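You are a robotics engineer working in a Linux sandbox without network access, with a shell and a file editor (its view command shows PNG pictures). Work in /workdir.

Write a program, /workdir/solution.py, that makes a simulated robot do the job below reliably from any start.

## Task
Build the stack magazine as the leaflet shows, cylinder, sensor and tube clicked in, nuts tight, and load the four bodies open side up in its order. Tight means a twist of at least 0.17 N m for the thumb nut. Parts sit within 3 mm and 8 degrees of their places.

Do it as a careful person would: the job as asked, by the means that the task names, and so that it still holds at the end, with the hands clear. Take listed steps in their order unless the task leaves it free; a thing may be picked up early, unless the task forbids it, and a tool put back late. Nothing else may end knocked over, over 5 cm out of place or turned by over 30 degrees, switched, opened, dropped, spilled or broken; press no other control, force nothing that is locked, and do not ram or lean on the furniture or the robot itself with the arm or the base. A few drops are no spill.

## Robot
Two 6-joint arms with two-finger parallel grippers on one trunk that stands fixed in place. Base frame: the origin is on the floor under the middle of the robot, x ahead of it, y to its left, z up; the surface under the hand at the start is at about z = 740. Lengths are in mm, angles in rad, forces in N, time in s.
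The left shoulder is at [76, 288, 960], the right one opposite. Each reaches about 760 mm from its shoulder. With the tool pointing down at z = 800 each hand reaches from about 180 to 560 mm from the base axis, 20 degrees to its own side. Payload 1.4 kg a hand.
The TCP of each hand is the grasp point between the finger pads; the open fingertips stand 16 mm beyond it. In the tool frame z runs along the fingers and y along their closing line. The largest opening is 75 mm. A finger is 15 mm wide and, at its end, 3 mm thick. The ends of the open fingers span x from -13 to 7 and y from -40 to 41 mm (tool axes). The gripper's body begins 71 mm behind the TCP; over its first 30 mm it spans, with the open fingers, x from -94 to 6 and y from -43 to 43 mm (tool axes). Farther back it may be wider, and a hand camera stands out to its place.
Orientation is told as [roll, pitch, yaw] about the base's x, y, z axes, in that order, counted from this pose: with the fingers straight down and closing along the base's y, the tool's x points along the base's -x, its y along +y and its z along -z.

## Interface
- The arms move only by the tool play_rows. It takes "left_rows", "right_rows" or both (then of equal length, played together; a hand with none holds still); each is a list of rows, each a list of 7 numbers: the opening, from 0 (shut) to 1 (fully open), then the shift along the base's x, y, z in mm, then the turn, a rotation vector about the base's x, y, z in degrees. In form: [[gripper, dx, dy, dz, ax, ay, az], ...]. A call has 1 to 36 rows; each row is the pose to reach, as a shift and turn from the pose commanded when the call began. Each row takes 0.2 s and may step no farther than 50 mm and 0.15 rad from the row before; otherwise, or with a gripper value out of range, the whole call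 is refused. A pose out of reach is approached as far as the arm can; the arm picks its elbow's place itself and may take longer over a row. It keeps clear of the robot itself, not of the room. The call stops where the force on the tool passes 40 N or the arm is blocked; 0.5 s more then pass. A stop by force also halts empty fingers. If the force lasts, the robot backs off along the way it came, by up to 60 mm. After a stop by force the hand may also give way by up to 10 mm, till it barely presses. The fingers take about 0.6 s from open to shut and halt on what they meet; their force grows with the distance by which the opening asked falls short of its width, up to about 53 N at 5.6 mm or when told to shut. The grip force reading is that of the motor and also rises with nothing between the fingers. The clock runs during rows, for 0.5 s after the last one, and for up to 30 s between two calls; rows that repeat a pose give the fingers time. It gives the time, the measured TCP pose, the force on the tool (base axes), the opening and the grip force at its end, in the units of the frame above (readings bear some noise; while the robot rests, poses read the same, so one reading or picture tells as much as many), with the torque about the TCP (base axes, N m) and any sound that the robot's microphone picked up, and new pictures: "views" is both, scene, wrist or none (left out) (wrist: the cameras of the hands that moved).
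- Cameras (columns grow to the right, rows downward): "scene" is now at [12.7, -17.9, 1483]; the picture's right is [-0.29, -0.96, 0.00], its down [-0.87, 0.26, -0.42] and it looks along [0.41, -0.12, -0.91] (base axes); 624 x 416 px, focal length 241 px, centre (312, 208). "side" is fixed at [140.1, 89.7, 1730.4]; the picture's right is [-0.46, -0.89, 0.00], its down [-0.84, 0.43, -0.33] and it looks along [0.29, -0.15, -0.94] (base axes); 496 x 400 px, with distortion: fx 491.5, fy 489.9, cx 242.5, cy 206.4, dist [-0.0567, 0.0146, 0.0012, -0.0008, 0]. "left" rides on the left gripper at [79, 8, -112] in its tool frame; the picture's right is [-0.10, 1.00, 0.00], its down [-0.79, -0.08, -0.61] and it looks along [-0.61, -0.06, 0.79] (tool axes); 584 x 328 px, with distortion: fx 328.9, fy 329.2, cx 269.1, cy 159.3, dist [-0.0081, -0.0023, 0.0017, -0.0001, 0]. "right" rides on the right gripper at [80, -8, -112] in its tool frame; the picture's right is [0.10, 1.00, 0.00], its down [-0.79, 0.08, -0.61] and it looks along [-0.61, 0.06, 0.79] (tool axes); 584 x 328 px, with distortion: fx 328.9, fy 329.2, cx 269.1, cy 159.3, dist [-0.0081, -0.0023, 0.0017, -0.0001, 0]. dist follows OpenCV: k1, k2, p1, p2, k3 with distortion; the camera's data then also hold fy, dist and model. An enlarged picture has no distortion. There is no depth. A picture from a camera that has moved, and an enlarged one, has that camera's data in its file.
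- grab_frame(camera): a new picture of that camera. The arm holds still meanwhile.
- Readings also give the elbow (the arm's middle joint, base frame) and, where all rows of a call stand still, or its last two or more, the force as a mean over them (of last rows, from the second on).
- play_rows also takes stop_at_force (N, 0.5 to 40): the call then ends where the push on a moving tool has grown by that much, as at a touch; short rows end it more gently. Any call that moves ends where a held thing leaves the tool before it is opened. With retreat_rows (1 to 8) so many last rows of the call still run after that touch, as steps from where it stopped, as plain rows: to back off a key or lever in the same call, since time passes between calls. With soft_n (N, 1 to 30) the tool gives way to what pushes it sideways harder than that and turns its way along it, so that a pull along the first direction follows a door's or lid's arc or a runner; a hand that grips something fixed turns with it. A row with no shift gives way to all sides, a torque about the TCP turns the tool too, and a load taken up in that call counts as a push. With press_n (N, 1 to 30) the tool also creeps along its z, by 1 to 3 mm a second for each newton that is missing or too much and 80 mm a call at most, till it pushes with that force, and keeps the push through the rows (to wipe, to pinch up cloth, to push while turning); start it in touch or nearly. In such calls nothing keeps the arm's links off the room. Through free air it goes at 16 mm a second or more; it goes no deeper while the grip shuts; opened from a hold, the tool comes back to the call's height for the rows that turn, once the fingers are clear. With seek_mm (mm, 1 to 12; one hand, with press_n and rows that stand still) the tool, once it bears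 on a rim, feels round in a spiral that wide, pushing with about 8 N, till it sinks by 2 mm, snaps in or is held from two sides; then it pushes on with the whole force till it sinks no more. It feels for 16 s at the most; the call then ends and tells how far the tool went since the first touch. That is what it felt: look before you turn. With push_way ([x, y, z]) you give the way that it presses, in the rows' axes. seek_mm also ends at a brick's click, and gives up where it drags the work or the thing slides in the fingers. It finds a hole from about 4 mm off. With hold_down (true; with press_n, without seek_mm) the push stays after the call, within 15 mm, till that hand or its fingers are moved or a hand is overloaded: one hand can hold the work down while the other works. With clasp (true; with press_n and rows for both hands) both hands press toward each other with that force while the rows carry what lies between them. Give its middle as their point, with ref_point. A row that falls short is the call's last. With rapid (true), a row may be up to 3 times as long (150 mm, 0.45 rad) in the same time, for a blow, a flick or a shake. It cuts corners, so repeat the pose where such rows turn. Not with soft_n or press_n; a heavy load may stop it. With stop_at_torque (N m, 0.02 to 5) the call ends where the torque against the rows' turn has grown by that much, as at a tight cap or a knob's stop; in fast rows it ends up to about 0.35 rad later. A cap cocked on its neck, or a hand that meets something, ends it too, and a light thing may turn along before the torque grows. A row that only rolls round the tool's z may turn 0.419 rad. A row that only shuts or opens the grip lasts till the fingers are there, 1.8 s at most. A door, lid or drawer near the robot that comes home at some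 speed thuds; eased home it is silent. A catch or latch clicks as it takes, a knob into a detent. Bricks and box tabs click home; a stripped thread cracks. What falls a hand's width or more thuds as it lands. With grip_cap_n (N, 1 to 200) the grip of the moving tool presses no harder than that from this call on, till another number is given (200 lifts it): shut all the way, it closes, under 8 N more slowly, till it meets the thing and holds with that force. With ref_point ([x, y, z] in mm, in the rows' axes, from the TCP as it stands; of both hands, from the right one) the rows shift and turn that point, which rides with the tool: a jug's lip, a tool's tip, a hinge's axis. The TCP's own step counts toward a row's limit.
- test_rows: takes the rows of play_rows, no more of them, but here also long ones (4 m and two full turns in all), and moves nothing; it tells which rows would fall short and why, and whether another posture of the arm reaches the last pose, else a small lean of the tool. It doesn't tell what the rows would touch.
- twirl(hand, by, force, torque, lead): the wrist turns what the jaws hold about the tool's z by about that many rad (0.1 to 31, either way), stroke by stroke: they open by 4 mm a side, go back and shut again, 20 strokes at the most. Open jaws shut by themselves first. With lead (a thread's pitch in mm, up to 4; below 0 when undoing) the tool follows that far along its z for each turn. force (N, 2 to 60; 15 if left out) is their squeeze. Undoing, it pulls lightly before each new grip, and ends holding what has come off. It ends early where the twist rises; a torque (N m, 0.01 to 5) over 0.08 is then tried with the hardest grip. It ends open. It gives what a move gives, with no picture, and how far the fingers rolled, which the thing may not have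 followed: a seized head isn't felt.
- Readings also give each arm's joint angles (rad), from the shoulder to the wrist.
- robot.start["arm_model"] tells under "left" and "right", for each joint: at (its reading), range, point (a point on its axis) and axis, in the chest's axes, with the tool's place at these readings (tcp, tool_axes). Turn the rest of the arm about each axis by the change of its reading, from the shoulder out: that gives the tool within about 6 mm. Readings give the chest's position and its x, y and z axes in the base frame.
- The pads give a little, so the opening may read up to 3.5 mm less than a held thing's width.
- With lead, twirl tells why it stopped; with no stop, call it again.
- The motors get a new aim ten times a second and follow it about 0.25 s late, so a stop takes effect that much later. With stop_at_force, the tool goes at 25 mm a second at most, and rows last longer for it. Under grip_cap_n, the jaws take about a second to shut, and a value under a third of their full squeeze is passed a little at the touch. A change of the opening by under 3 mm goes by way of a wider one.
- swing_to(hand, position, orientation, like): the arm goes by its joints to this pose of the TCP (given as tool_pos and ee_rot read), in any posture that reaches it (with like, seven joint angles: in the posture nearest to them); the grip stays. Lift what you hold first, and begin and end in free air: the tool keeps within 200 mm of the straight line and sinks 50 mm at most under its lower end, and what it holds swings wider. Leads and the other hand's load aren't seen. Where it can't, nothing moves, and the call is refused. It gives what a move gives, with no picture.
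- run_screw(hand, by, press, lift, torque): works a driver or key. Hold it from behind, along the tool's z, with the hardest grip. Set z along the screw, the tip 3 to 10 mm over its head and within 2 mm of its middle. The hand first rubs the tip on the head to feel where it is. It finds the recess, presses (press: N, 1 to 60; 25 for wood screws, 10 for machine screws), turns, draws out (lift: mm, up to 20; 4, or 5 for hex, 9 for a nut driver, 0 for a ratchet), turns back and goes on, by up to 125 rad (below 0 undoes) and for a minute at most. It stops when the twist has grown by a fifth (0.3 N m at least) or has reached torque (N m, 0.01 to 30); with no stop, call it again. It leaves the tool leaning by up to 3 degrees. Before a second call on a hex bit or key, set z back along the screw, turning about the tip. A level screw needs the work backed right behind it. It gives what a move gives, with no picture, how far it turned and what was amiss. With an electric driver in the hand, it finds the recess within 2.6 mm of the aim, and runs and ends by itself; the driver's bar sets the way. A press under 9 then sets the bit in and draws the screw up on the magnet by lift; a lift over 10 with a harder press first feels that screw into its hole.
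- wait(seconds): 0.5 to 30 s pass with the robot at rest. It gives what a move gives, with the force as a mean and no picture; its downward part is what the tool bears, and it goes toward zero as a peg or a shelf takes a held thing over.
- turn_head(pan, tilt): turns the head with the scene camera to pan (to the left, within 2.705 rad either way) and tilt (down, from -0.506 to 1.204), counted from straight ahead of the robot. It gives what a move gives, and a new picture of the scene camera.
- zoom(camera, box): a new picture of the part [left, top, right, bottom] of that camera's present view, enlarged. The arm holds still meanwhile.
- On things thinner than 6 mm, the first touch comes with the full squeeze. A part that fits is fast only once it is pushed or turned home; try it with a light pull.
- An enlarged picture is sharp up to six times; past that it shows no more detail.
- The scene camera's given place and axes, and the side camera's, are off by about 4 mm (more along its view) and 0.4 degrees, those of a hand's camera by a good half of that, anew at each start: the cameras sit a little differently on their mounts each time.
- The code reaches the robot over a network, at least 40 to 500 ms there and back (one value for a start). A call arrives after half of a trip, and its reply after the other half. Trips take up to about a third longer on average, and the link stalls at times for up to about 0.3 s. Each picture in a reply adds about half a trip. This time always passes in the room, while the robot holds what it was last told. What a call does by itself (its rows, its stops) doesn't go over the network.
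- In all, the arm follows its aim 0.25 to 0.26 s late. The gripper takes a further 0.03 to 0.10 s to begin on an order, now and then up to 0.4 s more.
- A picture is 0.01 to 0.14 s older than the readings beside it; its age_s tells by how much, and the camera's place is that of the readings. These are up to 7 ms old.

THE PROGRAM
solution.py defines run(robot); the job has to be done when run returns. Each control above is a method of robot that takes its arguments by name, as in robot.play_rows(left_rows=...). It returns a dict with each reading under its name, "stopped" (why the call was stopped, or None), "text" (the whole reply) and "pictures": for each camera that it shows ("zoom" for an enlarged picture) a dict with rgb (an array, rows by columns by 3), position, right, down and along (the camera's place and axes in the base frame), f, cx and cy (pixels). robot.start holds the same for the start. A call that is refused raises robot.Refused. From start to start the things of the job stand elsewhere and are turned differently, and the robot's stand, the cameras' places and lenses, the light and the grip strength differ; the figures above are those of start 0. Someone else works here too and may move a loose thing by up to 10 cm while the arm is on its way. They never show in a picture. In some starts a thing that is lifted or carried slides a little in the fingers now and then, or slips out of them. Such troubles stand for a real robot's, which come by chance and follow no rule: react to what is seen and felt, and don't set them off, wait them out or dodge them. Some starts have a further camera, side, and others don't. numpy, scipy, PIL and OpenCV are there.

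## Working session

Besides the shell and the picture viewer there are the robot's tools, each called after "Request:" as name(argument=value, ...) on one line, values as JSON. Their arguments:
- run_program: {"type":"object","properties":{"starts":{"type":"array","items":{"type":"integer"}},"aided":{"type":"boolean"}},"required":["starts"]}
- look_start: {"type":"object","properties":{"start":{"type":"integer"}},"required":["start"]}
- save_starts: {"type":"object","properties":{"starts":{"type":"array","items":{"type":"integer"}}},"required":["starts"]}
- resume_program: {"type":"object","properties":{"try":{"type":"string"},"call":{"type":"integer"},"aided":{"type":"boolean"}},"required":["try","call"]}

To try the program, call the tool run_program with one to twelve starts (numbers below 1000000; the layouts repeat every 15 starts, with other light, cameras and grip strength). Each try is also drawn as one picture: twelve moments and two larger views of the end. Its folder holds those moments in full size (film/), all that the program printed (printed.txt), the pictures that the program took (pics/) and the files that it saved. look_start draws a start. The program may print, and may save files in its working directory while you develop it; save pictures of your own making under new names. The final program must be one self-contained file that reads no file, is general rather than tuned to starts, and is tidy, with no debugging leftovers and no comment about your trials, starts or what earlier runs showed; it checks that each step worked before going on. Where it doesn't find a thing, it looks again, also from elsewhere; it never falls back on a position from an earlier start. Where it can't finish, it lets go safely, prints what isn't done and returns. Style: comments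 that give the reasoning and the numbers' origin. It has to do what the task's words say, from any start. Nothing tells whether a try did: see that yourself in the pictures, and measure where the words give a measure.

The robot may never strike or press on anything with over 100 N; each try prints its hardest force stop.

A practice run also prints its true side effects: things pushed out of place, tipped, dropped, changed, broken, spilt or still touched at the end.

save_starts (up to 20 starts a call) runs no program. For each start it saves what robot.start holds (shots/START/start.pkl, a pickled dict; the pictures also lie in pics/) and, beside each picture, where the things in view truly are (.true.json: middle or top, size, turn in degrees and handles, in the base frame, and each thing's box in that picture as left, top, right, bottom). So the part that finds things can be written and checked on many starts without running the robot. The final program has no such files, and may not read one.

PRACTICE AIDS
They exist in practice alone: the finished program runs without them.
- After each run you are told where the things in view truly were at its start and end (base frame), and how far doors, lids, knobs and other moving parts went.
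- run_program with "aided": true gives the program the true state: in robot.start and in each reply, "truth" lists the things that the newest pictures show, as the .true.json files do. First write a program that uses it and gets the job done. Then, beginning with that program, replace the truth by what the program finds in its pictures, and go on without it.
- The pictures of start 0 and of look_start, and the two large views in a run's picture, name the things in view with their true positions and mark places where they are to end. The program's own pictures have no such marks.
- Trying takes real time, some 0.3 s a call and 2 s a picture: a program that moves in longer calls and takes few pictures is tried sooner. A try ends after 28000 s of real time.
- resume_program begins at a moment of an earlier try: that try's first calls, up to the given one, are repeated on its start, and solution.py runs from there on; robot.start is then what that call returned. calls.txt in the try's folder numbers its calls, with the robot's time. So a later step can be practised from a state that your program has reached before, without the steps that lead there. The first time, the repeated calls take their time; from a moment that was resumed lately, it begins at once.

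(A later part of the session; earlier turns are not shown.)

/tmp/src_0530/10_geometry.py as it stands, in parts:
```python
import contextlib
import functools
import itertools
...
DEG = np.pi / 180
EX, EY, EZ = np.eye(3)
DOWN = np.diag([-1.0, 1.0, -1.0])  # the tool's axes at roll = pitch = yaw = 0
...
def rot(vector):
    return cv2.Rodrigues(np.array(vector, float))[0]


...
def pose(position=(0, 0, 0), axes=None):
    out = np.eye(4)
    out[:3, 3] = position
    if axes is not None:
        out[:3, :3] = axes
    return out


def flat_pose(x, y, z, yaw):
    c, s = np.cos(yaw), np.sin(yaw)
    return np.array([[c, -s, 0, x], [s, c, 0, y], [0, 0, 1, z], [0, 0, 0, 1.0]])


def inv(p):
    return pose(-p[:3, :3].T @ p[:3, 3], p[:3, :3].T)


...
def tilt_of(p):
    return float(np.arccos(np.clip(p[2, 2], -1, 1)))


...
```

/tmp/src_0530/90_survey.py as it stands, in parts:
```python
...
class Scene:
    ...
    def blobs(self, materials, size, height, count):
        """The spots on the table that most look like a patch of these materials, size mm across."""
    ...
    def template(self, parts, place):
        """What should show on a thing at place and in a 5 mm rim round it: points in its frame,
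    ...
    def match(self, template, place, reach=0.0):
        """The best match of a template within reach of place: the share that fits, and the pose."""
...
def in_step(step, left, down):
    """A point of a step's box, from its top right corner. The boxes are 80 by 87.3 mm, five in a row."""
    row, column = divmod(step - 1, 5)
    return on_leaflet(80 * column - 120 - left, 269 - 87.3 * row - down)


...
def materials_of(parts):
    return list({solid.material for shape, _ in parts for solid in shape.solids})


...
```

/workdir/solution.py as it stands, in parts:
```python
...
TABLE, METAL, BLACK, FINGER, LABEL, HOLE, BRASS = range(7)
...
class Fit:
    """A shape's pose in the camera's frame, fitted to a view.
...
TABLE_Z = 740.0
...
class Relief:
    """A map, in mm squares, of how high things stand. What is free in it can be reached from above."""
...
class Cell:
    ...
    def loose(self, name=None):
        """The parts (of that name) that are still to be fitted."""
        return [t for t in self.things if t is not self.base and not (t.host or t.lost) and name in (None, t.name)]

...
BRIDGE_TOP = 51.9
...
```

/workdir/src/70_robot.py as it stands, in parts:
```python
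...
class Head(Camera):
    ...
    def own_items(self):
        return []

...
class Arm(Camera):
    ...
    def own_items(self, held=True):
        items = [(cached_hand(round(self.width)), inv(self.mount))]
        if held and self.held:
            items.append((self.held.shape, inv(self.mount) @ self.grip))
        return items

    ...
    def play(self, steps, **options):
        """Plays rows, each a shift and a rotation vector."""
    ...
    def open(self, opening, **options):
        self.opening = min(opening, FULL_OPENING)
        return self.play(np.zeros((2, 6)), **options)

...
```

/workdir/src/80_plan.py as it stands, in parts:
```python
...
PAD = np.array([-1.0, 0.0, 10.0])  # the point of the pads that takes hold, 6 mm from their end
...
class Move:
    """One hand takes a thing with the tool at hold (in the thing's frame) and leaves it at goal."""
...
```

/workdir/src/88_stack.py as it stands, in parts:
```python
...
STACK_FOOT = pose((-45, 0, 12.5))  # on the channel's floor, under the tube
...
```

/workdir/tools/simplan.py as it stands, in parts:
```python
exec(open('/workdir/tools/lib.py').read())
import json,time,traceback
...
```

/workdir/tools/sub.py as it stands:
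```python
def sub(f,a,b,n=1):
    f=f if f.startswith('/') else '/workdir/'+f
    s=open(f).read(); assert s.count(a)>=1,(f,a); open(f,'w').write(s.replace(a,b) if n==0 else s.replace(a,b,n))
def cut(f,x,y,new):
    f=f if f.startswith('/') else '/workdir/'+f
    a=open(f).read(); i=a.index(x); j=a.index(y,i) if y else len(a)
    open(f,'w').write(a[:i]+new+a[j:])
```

```bash
cd /workdir; sed -n 70,85p src/10_geometry.py; echo ----; sed -n 35,39p src/70_robot.py; sed -n 314,318p src/70_robot.py; echo ----; sed -n 200,206p src/80_plan.py; echo ---; sed -n 88,92p src/88_stack.py; echo ---; sed -n 95,99p src/90_survey.py; sed -n 155,210p src/90_survey.py; echo ---; cat src/95_job.py; cat tools/sub.py
```

```text
    return batched


def shifted(p, shift):
    return pose(p[:3, 3] + shift, p[:3, :3])


def yaw_of(p):
    return float(np.arctan2(p[1, 0] - p[0, 1], p[0, 0] + p[1, 1]))


def tilt_of(p):
    return float(np.arccos(np.clip(p[2, 2], -1, 1)))


def step_pose(step):
----
        joined = [seat.part for seat in self.cell.seats if seat.done and seat.part.host is thing]
        others = [(shape, back @ place) for shape, place in self.cell.items([thing, *joined], (eye[:3, 3], thing))]
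        fit = Fit(view, thing.shape, guess, cov, lambda place: [(shape, place @ p) for shape, p in others] + self.own_items(),
                  [(part.shape, part.seat) for part in joined])
        fit.slopes, fit.expected, fit.thing = slopes, cov, thing
        for detour in detours():
            stops = ends[0], *np.clip(ends + detour, low, high), ends[1]
            angles = np.vstack([np.linspace(a, b, int(np.abs(b - a).max() / 0.04) + 2) for a, b in zip(stops, stops[1:])])
            tools = pose(foot) @ tool_at(self.name, angles + zeros)
            room = np.minimum(trunk_room(self.name, tool_at(self.name, angles)),
----
    for thing, arm in itertools.product(things, cell.arms):
        here, grips = alike(thing), Grips(thing.kind.holds)
        relief = Relief([(t.shape, t.place) for t in cell.things if t is thing or t not in cell.loose()] + cell.fixtures)
        costs = grips.rate(arm, here, relief) + grips.costs
        wishes += [Move(arm, thing, inv(thing.place) @ here[j] @ grips.tools[k], grips.widths[k], thing.place, costs[j, k])
                   for j, k in np.argwhere(np.isfinite(costs))]
    if not wishes:
---
    body.seat = shifted(STACK_FOOT, 20 * EZ)
    # It leans across the channel, so the fingers close along it.
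    holds = [flat_pose(*STACK_FOOT[:2, 3], BRIDGE_TOP + 6.8, yaw) @ pose(-DOWN @ PAD, DOWN) for yaw in (-90 * DEG, 90 * DEG)]
    arm, hold = max(itertools.product(cell.arms, holds), key=lambda way: way[0].slack(base.place @ way[1]))
    arm.travel(arm.raised(base.place @ hold, 30), opening=54, look=True)
---
        free = ~self.claimed & (x > cell.table_front) & (x < 900) & (y > -600) & (y < cell.wall)
        blob = cv2.GaussianBlur(self.chances[materials].sum(0) * free, (0, 0), size * scale / 4)
        blob *= cv2.blur(np.maximum(self.chances[TABLE], self.claimed), (int(2 * size * scale),) * 2)  # not on the robot
        peaks = (blob == ndimage.maximum_filter(blob, int(size * scale / 2) + 3)) & (blob > 0.05)
        best = self.grid[peaks][np.argsort(-blob[peaks])[:count]]
    """Points all over the leaflet, 5 mm apart, and about how dark its print is at each."""
    right, up = np.mgrid[-205:206:5, 3:300:5].reshape(2, -1)
    points = np.transpose(on_leaflet(right, up))
    # The title, the finished magazine, its plan, and each step's number, part and drawing.
    blots = [(on_leaflet(-196, 277), on_leaflet(45, 297), 0.6), (on_leaflet(-90, 20), on_leaflet(15, 60), 0.4),
             (on_leaflet(62, 12), on_leaflet(182, 80), 0.6)]
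    for step in range(1, 12):
        blots += [(in_step(step, 80, 15), in_step(step, 72, -1), 0.6), (in_step(step, 19, 17), in_step(step, 1, -1), 0.5),
                  (in_step(step, 78, 85 if step > 7 else 72), in_step(step, 2, 30 if step > 7 else 45), 0.4)]
    return points, sum(shade * ((points >= low) & (points <= high)).all(1) for low, high, shade in blots)


def read_leaflet(scene):
    """The leaflet's pose and the colours of the bodies in its steps 8 to 11; None if it can't be read.
    It is found by the pattern of its print, which shows in any light."""
    points, shades = leaflet_print()
    best, spans = np.array([730, 0, -90 * DEG]), np.array([170, 250, 36 * DEG])
    for counts, blur, stride in (((19, 29, 13), 4, 7), ((7, 7, 7), 2, 3), ((7, 7, 7), 1, 1), ((5, 5, 5), 1, 1)):
        trials = best + spans * np.array(list(itertools.product(*(np.linspace(-1, 1, count) for count in counts))))
        likeness = scene.likeness([flat_pose(x, y, TABLE_Z, yaw) for x, y, yaw in trials], points[::stride],
                                  shades[::stride], cv2.GaussianBlur(scene.brightness, (0, 0), blur))
        best, spans = trials[likeness.argmax()], 2.4 * spans / np.subtract(counts, 1)
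    place = flat_pose(*best[:2], TABLE_Z, best[2])
    # A body fills about half of these 18 mm squares.
    icons = [[in_step(step, left, down) for left in range(1, 20, 2) for down in range(0, 19, 2)] for step in (8, 9, 10, 11)]
    votes = np.array([scene.chance(apply(place, icons), MATERIALS.index(colour)).mean(1) for colour in BODY_COLOURS])
    if likeness.max() < 0.4 or votes.max(0).min() < 0.2:
        return None
    return place, [BODY_COLOURS[k] for k in votes.argmax(0)]


def easel_shape():
    """The leaflet's stand, as steps that hem it in with 5 mm to spare."""
    s = Shape(500)
    for k in range(8):
        s.box((-215, 215), (19 * k - 5, 200), (0, 33.5 * (k + 1)), "white")
    return s


def materials_of(parts):
    return list({solid.material for shape, _ in parts for solid in shape.solids})


def search(scene, thing, rest):
    """The best match for a thing in that attitude anywhere in a scene: its share and its pose."""
    parts, kind = scene.camera.cell.parts_of(thing), thing.kind
    size = max(1.5 * kind.radius, kind.height)
    yaws = np.arange(0, 2 * np.pi / (len(kind.spins) if abs(rest[2, 2]) > 0.9 else 1) - 0.01, 20 * DEG)
    places = [flat_pose(*spot, yaw) @ rest for spot in scene.blobs(materials_of(parts), size, kind.height, 5) for yaw in yaws]
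    matches = sorted((scene.match(scene.template(parts, place), place, 0.3 * size) for place in places), key=lambda m: -m[0])
    places = [pose(place[:3, 3], rot(turn * DEG * EZ) @ place[:3, :3]) for _, place in matches[:3] for turn in range(-12, 13, 4)]
    return best_match(scene.match(scene.template(parts, place), place, 4) for place in places)


def locate(scene, thing, matches):
    """Measures a thing at the best of these matches, if its edges bear that out too."""
---


# ---------------------------------------------------------------------------
# The job: the leaflet's steps in their order, each one checked.
# ---------------------------------------------------------------------------

def relocate(move):
    take(move.arm, move.thing, move.hold, move.width)
    put(move.arm, move.goal)


def stand_up(cell, thing):
    """Turns a thing that has tumbled the right way up again."""
    for _ in range(9):
        if tilt_of(thing.place) < 0.5:
            return
        relocate(plan_turn(cell, thing))
        if tilt_of(thing.place) < 0.5:
            inspect(cell, thing)  # while it lay, its two ends may have been mistaken
        if thing.lost:
            break
    raise Trouble(f"the {thing.name} doesn't get upright")


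def flip_nut(arm):
    """Takes a nut that has proved to be upside down off its stud, and turns it over on the table."""
    nut = arm.held
    arm.follow([shifted(arm.tool, 25 * EZ)], pace=3)
    set_aside(arm)
    sight(arm, nut)
    nut.rest = nut.rest @ nut.kind.resting(rot(np.pi * EY))
    stand_up(arm.cell, nut)


def bring_base(cell):
    """Drags the base to where the hands can work on it, after clearing the way."""
    for _ in range(14):
        move = plan_drag(cell)
        if not move:
            return
        if in_lane(cell, move):
            relocate(plan_aside(cell, move, move.goal))
        else:
            drag(move)
    raise Trouble("the base doesn't get to a good place")


def fill(cell, seat):
    """Brings a part to its seat, by way of the table if one grip won't do; gives the arm."""
    if not cell.loose(seat.name):
        raise Trouble(f"the {seat.name} can't be found")
    if seat.name == "sensor":
        find_window(cell, cell.loose("sensor")[0])
    for _ in range(6):
        move, ends_there = plan_step(cell, seat)
        if ends_there:
            arm, place = move.arm, inv(cell.base.place) @ move.goal
            take(arm, move.thing, move.hold, move.width)
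            (drop_in if seat.name.endswith("body") else insert)(arm, seat, place)
            if seat.name == "nut" and upside_down(arm, place):
                flip_nut(arm)
                continue
            if seat.name == "pusher":
                push_to_stop(arm)
                place[0, 3] = PUSHER_STOP - 0.5
            seat.part, move.thing.host, move.thing.seat = move.thing, cell.base, place
            arm.held = None
            if seat.name != "nut":
                leave(arm, 45)
            return arm
        relocate(move)
    raise Trouble(f"the {seat.name} can't be brought to its place")


def confirm(cell, arm, seat):
    """Checks by pictures, from up to three sides, that a part sits where it should. If it doesn't,
    it counts as loose again."""
    thing, base = seat.part, cell.base
    for _ in range(3):
        arm = arm or look_at(cell, thing)
        base.doubt(0.5, 0.3 * DEG)
        sight(arm, base)
        place, support = seated(arm, thing, 1.5, 1.5 * DEG)
        shift, turn = gap(thing.seat, place)
        if support > LEAST_SUPPORT and shift < 2.5 and turn < 4 * DEG:
            return
        arm.mishaps.append(arm.tool)
        arm = None
    seat.part = None
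    thing.lay(base.place @ place, 2, 2 * DEG)
    raise Trouble(f"the {thing.name} doesn't sit as it should")


def do_step(cell, seat):
    arm = None if seat.part else fill(cell, seat)
    if seat.name == "nut":
        tighten(*reach_nut(cell, seat.part, arm), seat.part)
    elif seat.name.endswith("body"):
        seen = confirm_top(cell)
        if len(cell.stack) in (1, 4) and not (centre_lowest(cell) or seen):
            raise Trouble(f"the {seat.name} isn't seen on the channel's floor")
    else:
        confirm(cell, arm, seat)
    seat.done = True


def work(cell, attempt):
    """Looks at the table and goes on from the first step that isn't done."""
    survey(cell, pan=(0.0, 0.2, -0.2)[attempt % 3])
    if cell.base.lost:
        raise Trouble("the base can't be found")
    if cell.jammed:
        unjam(cell)
        survey(cell, pan=0.0)
    for thing in cell.loose():
        stand_up(cell, thing)
    bring_base(cell)
    for seat in cell.seats:
        if not seat.done:
            do_step(cell, seat)
        if cell.popped:
            click_again(cell)


def let_go(arm):
    """Frees a hand after a trouble: it sets down what it still holds, and rises."""
    thing = arm.held
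    if thing and arm.width > 4:
        arm.follow([arm.raised(arm.tool, 30)], pace=8)
        set_aside(arm)
    elif arm.tool[2, 3] < TABLE_Z + 160:
        leave(arm, 50)
    arm.held = None


def run(robot):
    cell = Cell(robot)
    for arm in cell.arms:
        arm.find_fingers()
    failures = []  # how many steps were done at each trouble
    while len(failures) < 30 and failures.count(sum(seat.done for seat in cell.seats)) < 9:
        try:
            for arm in cell.arms if failures else ():
                let_go(arm)
            work(cell, failures.count(sum(seat.done for seat in cell.seats)))
            for arm in cell.arms:
                arm.park()
            print("The stack magazine is built and loaded.")
            return
        except (Trouble, robot.Refused) as trouble:
            print(f"Trouble: {trouble}.")
            failures.append(sum(seat.done for seat in cell.seats))
            for arm in cell.arms:
                arm.mishaps += [] if arm.errand is PARKS[arm.name] else [arm.errand]
    for arm in cell.arms:
        with contextlib.suppress(Trouble, robot.Refused):
            let_go(arm)
            arm.park()
    left = [seat.name for seat in cell.seats if not seat.done] if cell.seats else ["any step"]
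    left += ["clicking a loosened part in again"] * cell.popped
    print("Not done:", ", ".join(left) or "drawing the hands back")
def sub(f,a,b,n=1):
    f=f if f.startswith('/') else '/workdir/'+f
    s=open(f).read(); assert s.count(a)>=1,(f,a); open(f,'w').write(s.replace(a,b) if n==0 else s.replace(a,b,n))
def cut(f,x,y,new):
    f=f if f.startswith('/') else '/workdir/'+f
    a=open(f).read(); i=a.index(x); j=a.index(y,i) if y else len(a)
    open(f,'w').write(a[:i]+new+a[j:])
```

```bash
cd /workdir; cp -r src /tmp/src_0740; cat > /tmp/ed.py <<'EOF'
exec(open('/workdir/tools/sub.py').read())
sub('src/10_geometry.py','import contextlib\n','''"""Builds the stack magazine as its leaflet shows, and loads the four bodies in the leaflet's order.

The arms' readings are some millimetres and degrees off, far more than the parts' play. So each fit is
steered by the hand camera, which sees the held part and its seat in one picture. The sections below:
geometry; models of the parts; fitting those models to pictures; the arms and what they must keep clear
of; planning grips; the moves for each kind of part; finding things on the table; and the job itself.
"""

import contextlib
''')
cut('src/10_geometry.py','def yaw_of(p):','def tilt_of(p):','')
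y='''

def yaw_of(p):
    return float(np.arctan2(p[1, 0] - p[0, 1], p[0, 0] + p[1, 1]))
'''
open('/workdir/dev/shim.py','a').write(y)
open('/workdir/tools/lib.py','a').write(y)
sub('src/70_robot.py','''        fit = Fit(view, thing.shape, guess, cov, lambda place: [(shape, place @ p) for shape, p in others] + self.own_items(),
''','''        fit = Fit(view, thing.shape, guess, cov,
                  lambda place: [(shape, place @ p) for shape, p in others] + self.own_items(),
''')
sub('src/70_robot.py','''            angles = np.vstack([np.linspace(a, b, int(np.abs(b - a).max() / 0.04) + 2) for a, b in zip(stops, stops[1:])])
''','''            angles = np.vstack([np.linspace(a, b, int(np.abs(b - a).max() / 0.04) + 2)
                                for a, b in zip(stops, stops[1:])])
''')
sub('src/80_plan.py','''        relief = Relief([(t.shape, t.place) for t in cell.things if t is thing or t not in cell.loose()] + cell.fixtures)
''','''        staying = [(t.shape, t.place) for t in cell.things if t is thing or t not in cell.loose()]
        relief = Relief(staying + cell.fixtures)
''')
sub('src/80_plan.py','''        wishes += [Move(arm, thing, inv(thing.place) @ here[j] @ grips.tools[k], grips.widths[k], thing.place, costs[j, k])
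                   for j, k in np.argwhere(np.isfinite(costs))]
''','''        wishes += [Move(arm, thing, inv(thing.place) @ here[j] @ grips.tools[k], grips.widths[k], thing.place,
                        costs[j, k]) for j, k in np.argwhere(np.isfinite(costs))]
''')
sub('src/88_stack.py','''    holds = [flat_pose(*STACK_FOOT[:2, 3], BRIDGE_TOP + 6.8, yaw) @ pose(-DOWN @ PAD, DOWN) for yaw in (-90 * DEG, 90 * DEG)]
''','''    holds = [flat_pose(*STACK_FOOT[:2, 3], BRIDGE_TOP + 6.8, yaw) @ pose(-DOWN @ PAD, DOWN)
             for yaw in (-90 * DEG, 90 * DEG)]
''')
sub('src/90_survey.py','''        blob *= cv2.blur(np.maximum(self.chances[TABLE], self.claimed), (int(2 * size * scale),) * 2)  # not on the robot
''','''        # A part has table round it; a patch of the same colour on the robot hasn't.
        blob *= cv2.blur(np.maximum(self.chances[TABLE], self.claimed), (int(2 * size * scale),) * 2)
''')
sub('src/90_survey.py','''        blots += [(in_step(step, 80, 15), in_step(step, 72, -1), 0.6), (in_step(step, 19, 17), in_step(step, 1, -1), 0.5),
''','''        blots += [(in_step(step, 80, 15), in_step(step, 72, -1), 0.6),
                  (in_step(step, 19, 17), in_step(step, 1, -1), 0.5),
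''')
sub('src/90_survey.py','''        trials = best + spans * np.array(list(itertools.product(*(np.linspace(-1, 1, count) for count in counts))))
        likeness = scene.likeness([flat_pose(x, y, TABLE_Z, yaw) for x, y, yaw in trials], points[::stride],
''','''        guesses = best + spans * np.array(list(itertools.product(*(np.linspace(-1, 1, count) for count in counts))))
        likeness = scene.likeness([flat_pose(x, y, TABLE_Z, yaw) for x, y, yaw in guesses], points[::stride],
''')
sub('src/90_survey.py','trials[likeness','guesses[likeness')
sub('src/90_survey.py','''    icons = [[in_step(step, left, down) for left in range(1, 20, 2) for down in range(0, 19, 2)] for step in (8, 9, 10, 11)]
''','''    icons = [[in_step(step, left, down) for left in range(1, 20, 2) for down in range(0, 19, 2)]
             for step in (8, 9, 10, 11)]
''')
sub('src/90_survey.py','''    places = [flat_pose(*spot, yaw) @ rest for spot in scene.blobs(materials_of(parts), size, kind.height, 5) for yaw in yaws]
    matches = sorted((scene.match(scene.template(parts, place), place, 0.3 * size) for place in places), key=lambda m: -m[0])
    places = [pose(place[:3, 3], rot(turn * DEG * EZ) @ place[:3, :3]) for _, place in matches[:3] for turn in range(-12, 13, 4)]
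''','''    spots = scene.blobs(materials_of(parts), size, kind.height, 5)
    places = [flat_pose(*spot, yaw) @ rest for spot in spots for yaw in yaws]
    matches = [scene.match(scene.template(parts, place), place, 0.3 * size) for place in places]
    matches.sort(key=lambda match: -match[0])
    places = [pose(place[:3, 3], rot(turn * DEG * EZ) @ place[:3, :3])
              for _, place in matches[:3] for turn in range(-12, 13, 4)]
''')
EOF
python3 /tmp/ed.py && sh tools/build.sh && awk 'length>120 {print FILENAME": "FNR": "length}' solution.py; grep -n "yaw_of\|print(\|open(\|pickle\|truth" solution.py; python3 -m pyflakes solution.py 2>&1 | head; wc -l solution.py; diff -r /tmp/src_0740 src | grep -c '^[<>]'; python3 - <<'EOF'
import ast,builtins,sys
src=open('/workdir/solution.py').read()
t=ast.parse(src)
import symtable
top=symtable.symtable(src,'s','exec')
g={s.get_name() for s in top.get_symbols() if s.is_assigned() or s.is_imported() or s.is_namespace()}
def walk(tb):
    for s in tb.get_symbols():
        if s.is_global() and s.is_referenced() and s.get_name() not in g and not hasattr(builtins,s.get_name()): print('undefined',tb.get_name(),s.get_name())
    for c in tb.get_children(): walk(c)
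walk(top)
EOF
```

```text
1072:    Its readings miss the truth by up to 6 degrees. A zero error and a slight gain error in each
1265:    def open(self, opening, **options):
1769:    arm.open(0)
1771:        arm.open(width + ROOM_TO_TAKE)
1793:    arm.open(arm.width + 1 + ROOM_TO_LEAVE)
1894:    arm.open(arm.width + ROOM_TO_LEAVE)
1897:    arm.open(0)
2051:    arm.open(32, **({"views": "wrist"} if moved else {}))
2065:    arm.open(0)
2201:    arm.open(0)
2420:def leaflet_print():
2437:    points, shades = leaflet_print()
2736:            print("The stack magazine is built and loaded.")
2739:            print(f"Trouble: {trouble}.")
2749:    print("Not done:", ", ".join(left) or "drawing the hands back")
python3.13: No module named pyflakes
2749 solution.py
52
```

```bash
cd /workdir; cp solution.py /tmp/solution_0740.py
```

```text
(no output)
```

Request:
run_program(starts=[116,118,119,120,121,122,123,124,125,126,127,128], aided=false)

```text
start 116: the program ran to its end; ended at 1592 s after 482 calls; force stops 1, the hardest at 40 N; side effects: none; picture: runs/062_start116/film.png
truly, at the start (base frame, mm): magazine base middle [576.0, 112.0, 771.0], turned 89.0 degrees; pusher block middle [433.0, 271.0, 751.0], turned -25.0 degrees; tube bridge middle [402.0, 169.0, 747.0], turned 73.0 degrees; wide-bore cylinder body middle [439.0, 31.0, 752.0], turned 3.0 degrees; wide-bore cylinder body middle [432.0, -57.0, 752.0], turned -60.0 degrees; wide-bore cylinder body middle [515.0, -72.0, 752.0], turned -75.0 degrees; wide-bore cylinder body middle [348.0, -129.0, 752.0], turned 114.0 degrees; feed cylinder middle [616.0, 367.0, 756.0], turned 6.0 degrees; light sensor middle [561.0, 282.0, 761.0], turned -176.0 degrees; thumb nut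 middle [457.0, -260.0, 746.0], turned 172.0 degrees; thumb nut middle [614.0, -106.0, 746.0], turned 93.0 degrees; stack tube middle [463.0, -316.0, 782.0], turned 79.0 degrees
truly, at the end (base frame, mm): magazine base middle [436.0, 133.0, 771.0], turned 45.0 degrees; pusher block middle [437.0, 136.0, 763.0], turned 44.0 degrees; tube bridge middle [404.0, 102.0, 785.0], turned 45.0 degrees; wide-bore cylinder body middle [404.0, 102.0, 839.0], turned 82.0 degrees; wide-bore cylinder body middle [404.0, 101.0, 789.0], turned -46.0 degrees; wide-bore cylinder body middle [404.0, 102.0, 814.0], turned -57.0 degrees; wide-bore cylinder body middle [403.0, 101.0, 764.0], turned 134.0 degrees; feed cylinder middle [482.0, 178.0, 774.0], turned 45.0 degrees; light sensor middle [334.0, 97.0, 769.0], turned 44.0 degrees; thumb nut middle [363.0, 143.0, 798.0], turned -40.0 degrees; thumb nut middle [445.0, 60.0, 798.0], turned -61.0 degrees; stack tube middle [404.0, 102.0, 824.0], turned -27.0 degrees
Trouble: the nut isn't where it was expected.
Trouble: the nut isn't where it was expected.
The stack magazine is built and loaded.

start 118: the program ran to its end; ended at 1409 s after 443 calls; force stops 0; side effects: none; picture: runs/062_start118/film.png
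truly, at the start (base frame, mm): magazine base middle [575.0, 40.0, 771.0], turned 95.0 degrees; pusher block middle [372.0, 194.0, 751.0], turned 26.0 degrees; tube bridge middle [359.0, 57.0, 747.0], turned 11.0 degrees; wide-bore cylinder body middle [650.0, -253.0, 752.0], turned 105.0 degrees; wide-bore cylinder body middle [355.0, -243.0, 752.0], turned 176.0 degrees; wide-bore cylinder body middle [388.0, -312.0, 752.0], turned -61.0 degrees; wide-bore cylinder body middle [566.0, -208.0, 752.0], turned -11.0 degrees; feed cylinder middle [442.0, 174.0, 756.0], turned -95.0 degrees; light sensor middle [450.0, -87.0, 761.0], turned -177.0 degrees; thumb nut middle [451.0, -253.0, 746.0], turned 40.0 degrees; thumb nut middle [444.0, 38.0, 746.0], turned -43.0 degrees; stack tube middle [381.0, -124.0, 782.0], turned -101.0 degrees
truly, at the end (base frame, mm): magazine base middle [404.0, 10.0, 771.0], turned 65.0 degrees; pusher block middle [405.0, 13.0, 763.0], turned 65.0 degrees; tube bridge middle [386.0, -31.0, 785.0], turned -115.0 degrees; wide-bore cylinder body middle [386.0, -32.0, 839.0], turned 165.0 degrees; wide-bore cylinder body middle [385.0, -31.0, 789.0], turned -56.0 degrees; wide-bore cylinder body middle [387.0, -30.0, 814.0], turned -52.0 degrees; wide-bore cylinder body middle [386.0, -32.0, 764.0], turned 27.0 degrees; feed cylinder middle [431.0, 69.0, 774.0], turned 65.0 degrees; light sensor middle [322.0, -59.0, 769.0], turned 65.0 degrees; thumb nut middle [333.0, -6.0, 798.0], turned 11.0 degrees; thumb nut middle [438.0, -55.0, 798.0], turned -106.0 degrees; stack tube middle [386.0, -31.0, 824.0], turned 114.0 degrees
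Trouble: the cylinder doesn't lie in the fingers as it should.
The stack magazine is built and loaded.

start 119: the program ran to its end; ended at 1234 s after 366 calls; force stops 0; side effects: none; picture: runs/062_start119/film.png
truly, at the start (base frame, mm): magazine base middle [468.0, 61.0, 771.0], turned 96.0 degrees; pusher block middle [363.0, 253.0, 751.0], turned -7.0 degrees; tube bridge middle [312.0, 88.0, 747.0], turned -26.0 degrees; wide-bore cylinder body middle [462.0, -210.0, 752.0], turned 32.0 degrees; wide-bore cylinder body middle [306.0, -192.0, 752.0], turned -154.0 degrees; wide-bore cylinder body middle [384.0, -216.0, 752.0], turned 58.0 degrees; wide-bore cylinder body middle [333.0, -364.0, 752.0], turned 59.0 degrees; feed cylinder middle [476.0, 217.0, 756.0], turned 1.0 degrees; light sensor middle [335.0, -75.0, 761.0], turned -114.0 degrees; thumb nut middle [302.0, -22.0, 746.0], turned -25.0 degrees; thumb nut middle [298.0, -280.0, 746.0], turned -85.0 degrees; stack tube middle [506.0, -120.0, 782.0], turned 54.0 degrees
truly, at the end (base frame, mm): magazine base middle [390.0, 32.0, 771.0], turned 70.0 degrees; pusher block middle [392.0, 36.0, 763.0], turned 69.0 degrees; tube bridge middle [374.0, -10.0, 785.0], turned -111.0 degrees; wide-bore cylinder body middle [373.0, -11.0, 839.0], turned 87.0 degrees; wide-bore cylinder body middle [375.0, -10.0, 789.0], turned -167.0 degrees; wide-bore cylinder body middle [373.0, -11.0, 814.0], turned 60.0 degrees; wide-bore cylinder body middle [374.0, -10.0, 764.0], turned -91.0 degrees; feed cylinder middle [413.0, 92.0, 774.0], turned 70.0 degrees; light sensor middle [313.0, -44.0, 769.0], turned 70.0 degrees; thumb nut middle [320.0, 10.0, 798.0], turned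 -24.0 degrees; thumb nut middle [429.0, -31.0, 798.0], turned -47.0 degrees; stack tube middle [374.0, -10.0, 824.0], turned -128.0 degrees
The stack magazine is built and loaded.

start 120: the program ran to its end; ended at 1357 s after 385 calls; force stops 0; side effects: none; picture: runs/062_start120/film.png
truly, at the start (base frame, mm): magazine base middle [515.0, 23.0, 771.0], turned -102.0 degrees; pusher block middle [536.0, 229.0, 751.0], turned -124.0 degrees; tube bridge middle [356.0, 146.0, 747.0], turned 164.0 degrees; wide-bore cylinder body middle [357.0, -107.0, 752.0], turned -95.0 degrees; wide-bore cylinder body middle [270.0, -98.0, 752.0], turned 69.0 degrees; wide-bore cylinder body middle [352.0, -302.0, 752.0], turned -130.0 degrees; wide-bore cylinder body middle [330.0, -193.0, 752.0], turned 10.0 degrees; feed cylinder middle [336.0, 17.0, 756.0], turned 29.0 degrees; light sensor middle [256.0, 142.0, 761.0], turned -49.0 degrees; thumb nut middle [527.0, -346.0, 746.0], turned -159.0 degrees; thumb nut middle [491.0, -295.0, 746.0], turned 17.0 degrees; stack tube middle [521.0, -224.0, 782.0], turned 147.0 degrees
truly, at the end (base frame, mm): magazine base middle [420.0, 6.0, 771.0], turned -62.0 degrees; pusher block middle [422.0, 3.0, 763.0], turned -62.0 degrees; tube bridge middle [399.0, 46.0, 785.0], turned -62.0 degrees; wide-bore cylinder body middle [399.0, 46.0, 764.0], turned 69.0 degrees; wide-bore cylinder body middle [397.0, 46.0, 789.0], turned 82.0 degrees; wide-bore cylinder body middle [400.0, 46.0, 814.0], turned -124.0 degrees; wide-bore cylinder body middle [400.0, 46.0, 839.0], turned -131.0 degrees; feed cylinder middle [450.0, -51.0, 774.0], turned -62.0 degrees; light sensor middle [414.0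, 114.0, 769.0], turned -62.0 degrees; thumb nut middle [347.0, 19.0, 798.0], turned -148.0 degrees; thumb nut middle [450.0, 73.0, 798.0], turned -151.0 degrees; stack tube middle [399.0, 46.0, 824.0], turned -160.0 degrees
Trouble: the nut isn't where it was expected.
The stack magazine is built and loaded.

start 121: the program ran to its end; ended at 1565 s after 415 calls; force stops 0; side effects: none; picture: runs/062_start121/film.png
truly, at the start (base frame, mm): magazine base middle [501.0, 109.0, 771.0], turned 85.0 degrees; pusher block middle [329.0, 312.0, 751.0], turned 146.0 degrees; tube bridge middle [305.0, 72.0, 747.0], turned -5.0 degrees; wide-bore cylinder body middle [498.0, -380.0, 752.0], turned -73.0 degrees; wide-bore cylinder body middle [323.0, -239.0, 752.0], turned 119.0 degrees; wide-bore cylinder body middle [390.0, -364.0, 752.0], turned -37.0 degrees; wide-bore cylinder body middle [367.0, -158.0, 752.0], turned -22.0 degrees; feed cylinder middle [464.0, 302.0, 756.0], turned -22.0 degrees; light sensor middle [381.0, 206.0, 761.0], turned 57.0 degrees; thumb nut middle [315.0, 228.0, 746.0], turned -33.0 degrees; thumb nut middle [315.0, -47.0, 746.0], turned 121.0 degrees; stack tube middle [449.0, -138.0, 782.0], turned 127.0 degrees; magazine leaflet middle [738.0, 90.0, 873.0], turned -97.0 degrees
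truly, at the end (base frame, mm): magazine base middle [398.0, 86.0, 771.0], turned 54.0 degrees; pusher block middle [401.0, 89.0, 763.0], turned 54.0 degrees; tube bridge middle [372.0, 51.0, 785.0], turned 54.0 degrees; wide-bore cylinder body middle [371.0, 50.0, 839.0], turned -173.0 degrees; wide-bore cylinder body middle [372.0, 50.0, 789.0], turned -120.0 degrees; wide-bore cylinder body middle [373.0, 50.0, 814.0], turned 93.0 degrees; wide-bore cylinder body middle [372.0, 51.0, 764.0], turned 65.0 degrees; feed cylinder middle [436.0, 139.0, 774.0], turned 54.0 degrees; light sensor middle [304.0, 33.0, 769.0], turned 55.0 degrees; thumb nut middle [325.0, 83.0, 798.0], turned 153.0 degrees; thumb nut middle [419.0, 16.0, 798.0], turned -118.0 degrees; stack tube middle [372.0, 51.0, 824.0], turned 144.0 degrees
The stack magazine is built and loaded.

start 122: the program ran to its end; ended at 1299 s after 399 calls; force stops 0; side effects: none; picture: runs/062_start122/film.png
truly, at the start (base frame, mm): magazine base middle [476.0, -64.0, 771.0], turned 94.0 degrees; pusher block middle [301.0, 61.0, 751.0], turned 3.0 degrees; tube bridge middle [449.0, 173.0, 747.0], turned 168.0 degrees; wide-bore cylinder body middle [451.0, -368.0, 752.0], turned -108.0 degrees; wide-bore cylinder body middle [377.0, -374.0, 752.0], turned -164.0 degrees; wide-bore cylinder body middle [305.0, -147.0, 752.0], turned 4.0 degrees; wide-bore cylinder body middle [344.0, -60.0, 752.0], turned 126.0 degrees; feed cylinder middle [405.0, 299.0, 756.0], turned 6.0 degrees; light sensor middle [535.0, 162.0, 761.0], turned 40.0 degrees; thumb nut middle [347.0, 121.0, 746.0], turned 13.0 degrees; thumb nut middle [471.0, -308.0, 746.0], turned -86.0 degrees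; stack tube middle [540.0, -262.0, 782.0], turned 141.0 degrees
truly, at the end (base frame, mm): magazine base middle [441.0, -76.0, 771.0], turned 77.0 degrees; pusher block middle [443.0, -72.0, 763.0], turned 77.0 degrees; tube bridge middle [432.0, -120.0, 785.0], turned -103.0 degrees; wide-bore cylinder body middle [431.0, -120.0, 764.0], turned 144.0 degrees; wide-bore cylinder body middle [432.0, -120.0, 789.0], turned -18.0 degrees; wide-bore cylinder body middle [433.0, -119.0, 814.0], turned -7.0 degrees; wide-bore cylinder body middle [433.0, -119.0, 839.0], turned -26.0 degrees; feed cylinder middle [456.0, -13.0, 774.0], turned 77.0 degrees; light sensor middle [374.0, -160.0, 769.0], turned 77.0 degrees; thumb nut middle [487.0, -133.0, 798.0], turned 147.0 degrees; thumb nut middle [375.0, -106.0, 798.0], turned 67.0 degrees; stack tube middle [432.0, -120.0, 824.0], turned 149.0 degrees
Trouble: the sensor can't be lined up.
The stack magazine is built and loaded.

start 123: the program ran to its end; ended at 1267 s after 380 calls; force stops 0; side effects: none; picture: runs/062_start123/film.png
truly, at the start (base frame, mm): magazine base middle [558.0, 58.0, 771.0], turned -73.0 degrees; pusher block middle [428.0, 302.0, 751.0], turned 119.0 degrees; tube bridge middle [362.0, 70.0, 747.0], turned -2.0 degrees; wide-bore cylinder body middle [335.0, -218.0, 752.0], turned 103.0 degrees; wide-bore cylinder body middle [494.0, -128.0, 752.0], turned 21.0 degrees; wide-bore cylinder body middle [456.0, -201.0, 752.0], turned 65.0 degrees; wide-bore cylinder body middle [430.0, -127.0, 752.0], turned -84.0 degrees; feed cylinder middle [653.0, 314.0, 756.0], turned -4.0 degrees; light sensor middle [570.0, 231.0, 761.0], turned 19.0 degrees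; thumb nut middle [410.0, 223.0, 746.0], turned 154.0 degrees; thumb nut middle [310.0, 191.0, 746.0], turned 10.0 degrees; stack tube middle [571.0, -147.0, 782.0], turned 3.0 degrees
truly, at the end (base frame, mm): magazine base middle [465.0, 9.0, 771.0], turned -37.0 degrees; pusher block middle [468.0, 7.0, 763.0], turned -36.0 degrees; tube bridge middle [429.0, 36.0, 785.0], turned -36.0 degrees; wide-bore cylinder body middle [430.0, 36.0, 839.0], turned -50.0 degrees; wide-bore cylinder body middle [430.0, 36.0, 789.0], turned -125.0 degrees; wide-bore cylinder body middle [429.0, 35.0, 814.0], turned 112.0 degrees; wide-bore cylinder body middle [428.0, 35.0, 764.0], turned -103.0 degrees; feed cylinder middle [517.0, -29.0, 774.0], turned -37.0 degrees; light sensor middle [414.0, 105.0, 769.0], turned -36.0 degrees; thumb nut middle [463.0, 83.0, 798.0], turned -92.0 degrees; thumb nut middle [394.0, -10.0, 798.0], turned -71.0 degrees; stack tube middle [429.0, 36.0, 824.0], turned -130.0 degrees
Trouble: the pusher isn't where it was expected.
The stack magazine is built and loaded.

start 124: the program ran to its end; ended at 1995 s after 626 calls; force stops 0; side effects: none; picture: runs/062_start124/film.png
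truly, at the start (base frame, mm): magazine base middle [571.0, -11.0, 771.0], turned -99.0 degrees; pusher block middle [719.0, 284.0, 751.0], turned -75.0 degrees; tube bridge middle [427.0, 42.0, 747.0], turned 10.0 degrees; wide-bore cylinder body middle [426.0, -154.0, 752.0], turned 1.0 degrees; wide-bore cylinder body middle [369.0, -83.0, 752.0], turned 146.0 degrees; wide-bore cylinder body middle [667.0, -191.0, 752.0], turned 147.0 degrees; wide-bore cylinder body middle [423.0, -225.0, 752.0], turned 133.0 degrees; feed cylinder middle [494.0, 232.0, 756.0], turned 174.0 degrees; light sensor middle [681.0, 152.0, 761.0], turned 77.0 degrees; thumb nut middle [430.0, -101.0, 746.0], turned 86.0 degrees; thumb nut middle [449.0, 308.0, 746.0], turned 156.0 degrees; stack tube middle [534.0, -330.0, 782.0], turned 79.0 degrees
truly, at the end (base frame, mm): magazine base middle [452.0, 60.0, 771.0], turned -70.0 degrees; pusher block middle [454.0, 57.0, 763.0], turned -69.0 degrees; tube bridge middle [437.0, 103.0, 785.0], turned -69.0 degrees; wide-bore cylinder body middle [436.0, 102.0, 764.0], turned 60.0 degrees; wide-bore cylinder body middle [436.0, 102.0, 789.0], turned -127.0 degrees; wide-bore cylinder body middle [436.0, 101.0, 814.0], turned -41.0 degrees; wide-bore cylinder body middle [437.0, 103.0, 839.0], turned 106.0 degrees; feed cylinder middle [474.0, 0.0, 774.0], turned -70.0 degrees; light sensor middle [461.0, 168.0, 769.0], turned -70.0 degrees; thumb nut middle [382.0, 82.0, 798.0], turned 145.0 degrees; thumb nut middle [490.0, 123.0, 798.0], turned -95.0 degrees; stack tube middle [437.0, 103.0, 824.0], turned -40.0 degrees
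Trouble: the nut has slipped out of the fingers.
Trouble: the bridge isn't where it was expected.
Trouble: the right arm was held up (stopped in row 7 (right hand): the force on the tool changed by as much as was asked; the commanded pose now lies on the row's line, as far along as the tool got).
Trouble: the teal body can't be found.
Trouble: the teal body can't be lined up.
The stack magazine is built and loaded.

start 125: the program ran to its end; ended at 1427 s after 407 calls; force stops 0; side effects: none; picture: runs/062_start125/film.png
truly, at the start (base frame, mm): magazine base middle [515.0, 18.0, 771.0], turned -88.0 degrees; pusher block middle [347.0, 268.0, 751.0], turned 59.0 degrees; tube bridge middle [309.0, 27.0, 747.0], turned -11.0 degrees; wide-bore cylinder body middle [505.0, -369.0, 752.0], turned 139.0 degrees; wide-bore cylinder body middle [329.0, -386.0, 752.0], turned 41.0 degrees; wide-bore cylinder body middle [424.0, -153.0, 752.0], turned -69.0 degrees; wide-bore cylinder body middle [505.0, -266.0, 752.0], turned 11.0 degrees; feed cylinder middle [603.0, 260.0, 756.0], turned 95.0 degrees; light sensor middle [288.0, 151.0, 761.0], turned -16.0 degrees; thumb nut middle [381.0, -265.0, 746.0], turned 63.0 degrees; thumb nut middle [395.0, 64.0, 746.0], turned -142.0 degrees; stack tube middle [322.0, -105.0, 782.0], turned -15.0 degrees
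truly, at the end (base frame, mm): magazine base middle [424.0, 0.0, 771.0], turned -53.0 degrees; pusher block middle [427.0, -3.0, 763.0], turned -53.0 degrees; tube bridge middle [398.0, 36.0, 785.0], turned -53.0 degrees; wide-bore cylinder body middle [396.0, 37.0, 839.0], turned 23.0 degrees; wide-bore cylinder body middle [397.0, 36.0, 789.0], turned -75.0 degrees; wide-bore cylinder body middle [398.0, 36.0, 814.0], turned 132.0 degrees; wide-bore cylinder body middle [397.0, 35.0, 764.0], turned 56.0 degrees; feed cylinder middle [464.0, -51.0, 774.0], turned -53.0 degrees; light sensor middle [402.0, 106.0, 769.0], turned -51.0 degrees; thumb nut middle [351.0, 1.0, 798.0], turned 74.0 degrees; thumb nut middle [443.0, 71.0, 798.0], turned 17.0 degrees; stack tube middle [398.0, 36.0, 824.0], turned 178.0 degrees
Trouble: the nut has slipped out of the fingers.
The stack magazine is built and loaded.

start 126: the program ran to its end; ended at 1773 s after 543 calls; force stops 0; side effects: none; picture: runs/062_start126/film.png
truly, at the start (base frame, mm): magazine base middle [608.0, -7.0, 771.0], turned -89.0 degrees; pusher block middle [503.0, 174.0, 751.0], turned 61.0 degrees; tube bridge middle [412.0, 28.0, 747.0], turned -46.0 degrees; wide-bore cylinder body middle [464.0, -165.0, 752.0], turned -47.0 degrees; wide-bore cylinder body middle [486.0, -371.0, 752.0], turned -115.0 degrees; wide-bore cylinder body middle [508.0, -291.0, 752.0], turned 143.0 degrees; wide-bore cylinder body middle [545.0, -210.0, 752.0], turned -161.0 degrees; feed cylinder middle [527.0, 351.0, 756.0], turned -8.0 degrees; light sensor middle [621.0, 155.0, 761.0], turned -16.0 degrees; thumb nut middle [396.0, -246.0, 746.0], turned -49.0 degrees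; thumb nut middle [577.0, -295.0, 746.0], turned -159.0 degrees; stack tube middle [672.0, -229.0, 782.0], turned 50.0 degrees
truly, at the end (base frame, mm): magazine base middle [430.0, 74.0, 771.0], turned -83.0 degrees; pusher block middle [431.0, 70.0, 763.0], turned -83.0 degrees; tube bridge middle [424.0, 118.0, 785.0], turned 97.0 degrees; wide-bore cylinder body middle [424.0, 117.0, 764.0], turned -72.0 degrees; wide-bore cylinder body middle [423.0, 119.0, 789.0], turned -3.0 degrees; wide-bore cylinder body middle [424.0, 117.0, 814.0], turned -143.0 degrees; wide-bore cylinder body middle [424.0, 118.0, 839.0], turned -111.0 degrees; feed cylinder middle [438.0, 10.0, 774.0], turned -83.0 degrees; light sensor middle [464.0, 177.0, 769.0], turned -83.0 degrees; thumb nut middle [482.0, 126.0, 798.0], turned -57.0 degrees; thumb nut middle [367.0, 112.0, 798.0], turned -142.0 degrees; stack tube middle [424.0, 118.0, 824.0], turned -95.0 degrees
Trouble: the pusher isn't where it was expected.
Trouble: the purple body hasn't dropped to its place.
The stack magazine is built and loaded.

start 127: the program ran to its end; ended at 1312 s after 386 calls; force stops 0; side effects: none; picture: runs/062_start127/film.png
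truly, at the start (base frame, mm): magazine base middle [472.0, -5.0, 771.0], turned -84.0 degrees; pusher block middle [337.0, 282.0, 751.0], turned 82.0 degrees; tube bridge middle [281.0, 45.0, 747.0], turned -49.0 degrees; wide-bore cylinder body middle [422.0, -245.0, 752.0], turned 74.0 degrees; wide-bore cylinder body middle [532.0, -193.0, 752.0], turned 179.0 degrees; wide-bore cylinder body middle [447.0, -178.0, 752.0], turned -72.0 degrees; wide-bore cylinder body middle [650.0, -271.0, 752.0], turned -1.0 degrees; feed cylinder middle [401.0, 197.0, 756.0], turned 84.0 degrees; light sensor middle [313.0, 196.0, 761.0], turned -105.0 degrees; thumb nut middle [566.0, -360.0, 746.0], turned 115.0 degrees; thumb nut middle [347.0, -146.0, 746.0], turned -7.0 degrees; stack tube middle [270.0, -157.0, 782.0], turned 9.0 degrees; magazine leaflet middle [709.0, 17.0, 873.0], turned -92.0 degrees
truly, at the end (base frame, mm): magazine base middle [392.0, 0.0, 771.0], turned -51.0 degrees; pusher block middle [395.0, -3.0, 763.0], turned -51.0 degrees; tube bridge middle [364.0, 34.0, 785.0], turned -51.0 degrees; wide-bore cylinder body middle [365.0, 34.0, 764.0], turned 56.0 degrees; wide-bore cylinder body middle [364.0, 34.0, 789.0], turned -147.0 degrees; wide-bore cylinder body middle [364.0, 33.0, 814.0], turned 131.0 degrees; wide-bore cylinder body middle [364.0, 34.0, 839.0], turned -45.0 degrees; feed cylinder middle [433.0, -50.0, 774.0], turned -51.0 degrees; light sensor middle [366.0, 105.0, 769.0], turned -51.0 degrees; thumb nut middle [319.0, -2.0, 798.0], turned 57.0 degrees; thumb nut middle [409.0, 71.0, 798.0], turned 57.0 degrees; stack tube middle [364.0, 34.0, 824.0], turned 99.0 degrees
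The stack magazine is built and loaded.

start 128: the program ran to its end; ended at 1284 s after 374 calls; force stops 0; side effects: none; picture: runs/062_start128/film.png
truly, at the start (base frame, mm): magazine base middle [531.0, -1.0, 771.0], turned -96.0 degrees; pusher block middle [555.0, 301.0, 751.0], turned 76.0 degrees; tube bridge middle [378.0, 60.0, 747.0], turned -6.0 degrees; wide-bore cylinder body middle [546.0, -245.0, 752.0], turned -42.0 degrees; wide-bore cylinder body middle [353.0, -229.0, 752.0], turned -151.0 degrees; wide-bore cylinder body middle [587.0, -354.0, 752.0], turned 146.0 degrees; wide-bore cylinder body middle [440.0, -381.0, 752.0], turned -162.0 degrees; feed cylinder middle [407.0, 188.0, 756.0], turned 19.0 degrees; light sensor middle [296.0, 232.0, 761.0], turned -31.0 degrees; thumb nut middle [275.0, 9.0, 746.0], turned -63.0 degrees; thumb nut middle [360.0, -409.0, 746.0], turned 133.0 degrees; stack tube middle [455.0, -224.0, 782.0], turned 7.0 degrees
truly, at the end (base frame, mm): magazine base middle [409.0, -48.0, 771.0], turned -34.0 degrees; pusher block middle [413.0, -50.0, 763.0], turned -34.0 degrees; tube bridge middle [371.0, -23.0, 785.0], turned -34.0 degrees; wide-bore cylinder body middle [372.0, -23.0, 839.0], turned -10.0 degrees; wide-bore cylinder body middle [372.0, -22.0, 789.0], turned 65.0 degrees; wide-bore cylinder body middle [372.0, -24.0, 814.0], turned -167.0 degrees; wide-bore cylinder body middle [371.0, -22.0, 764.0], turned 6.0 degrees; feed cylinder middle [463.0, -84.0, 774.0], turned -34.0 degrees; light sensor middle [354.0, 45.0, 769.0], turned -34.0 degrees; thumb nut middle [339.0, -70.0, 798.0], turned 162.0 degrees; thumb nut middle [404.0, 26.0, 798.0],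 turned -179.0 degrees; stack tube middle [371.0, -23.0, 824.0], turned 34.0 degrees
Trouble: the bridge isn't where it was expected.
The stack magazine is built and loaded.
```

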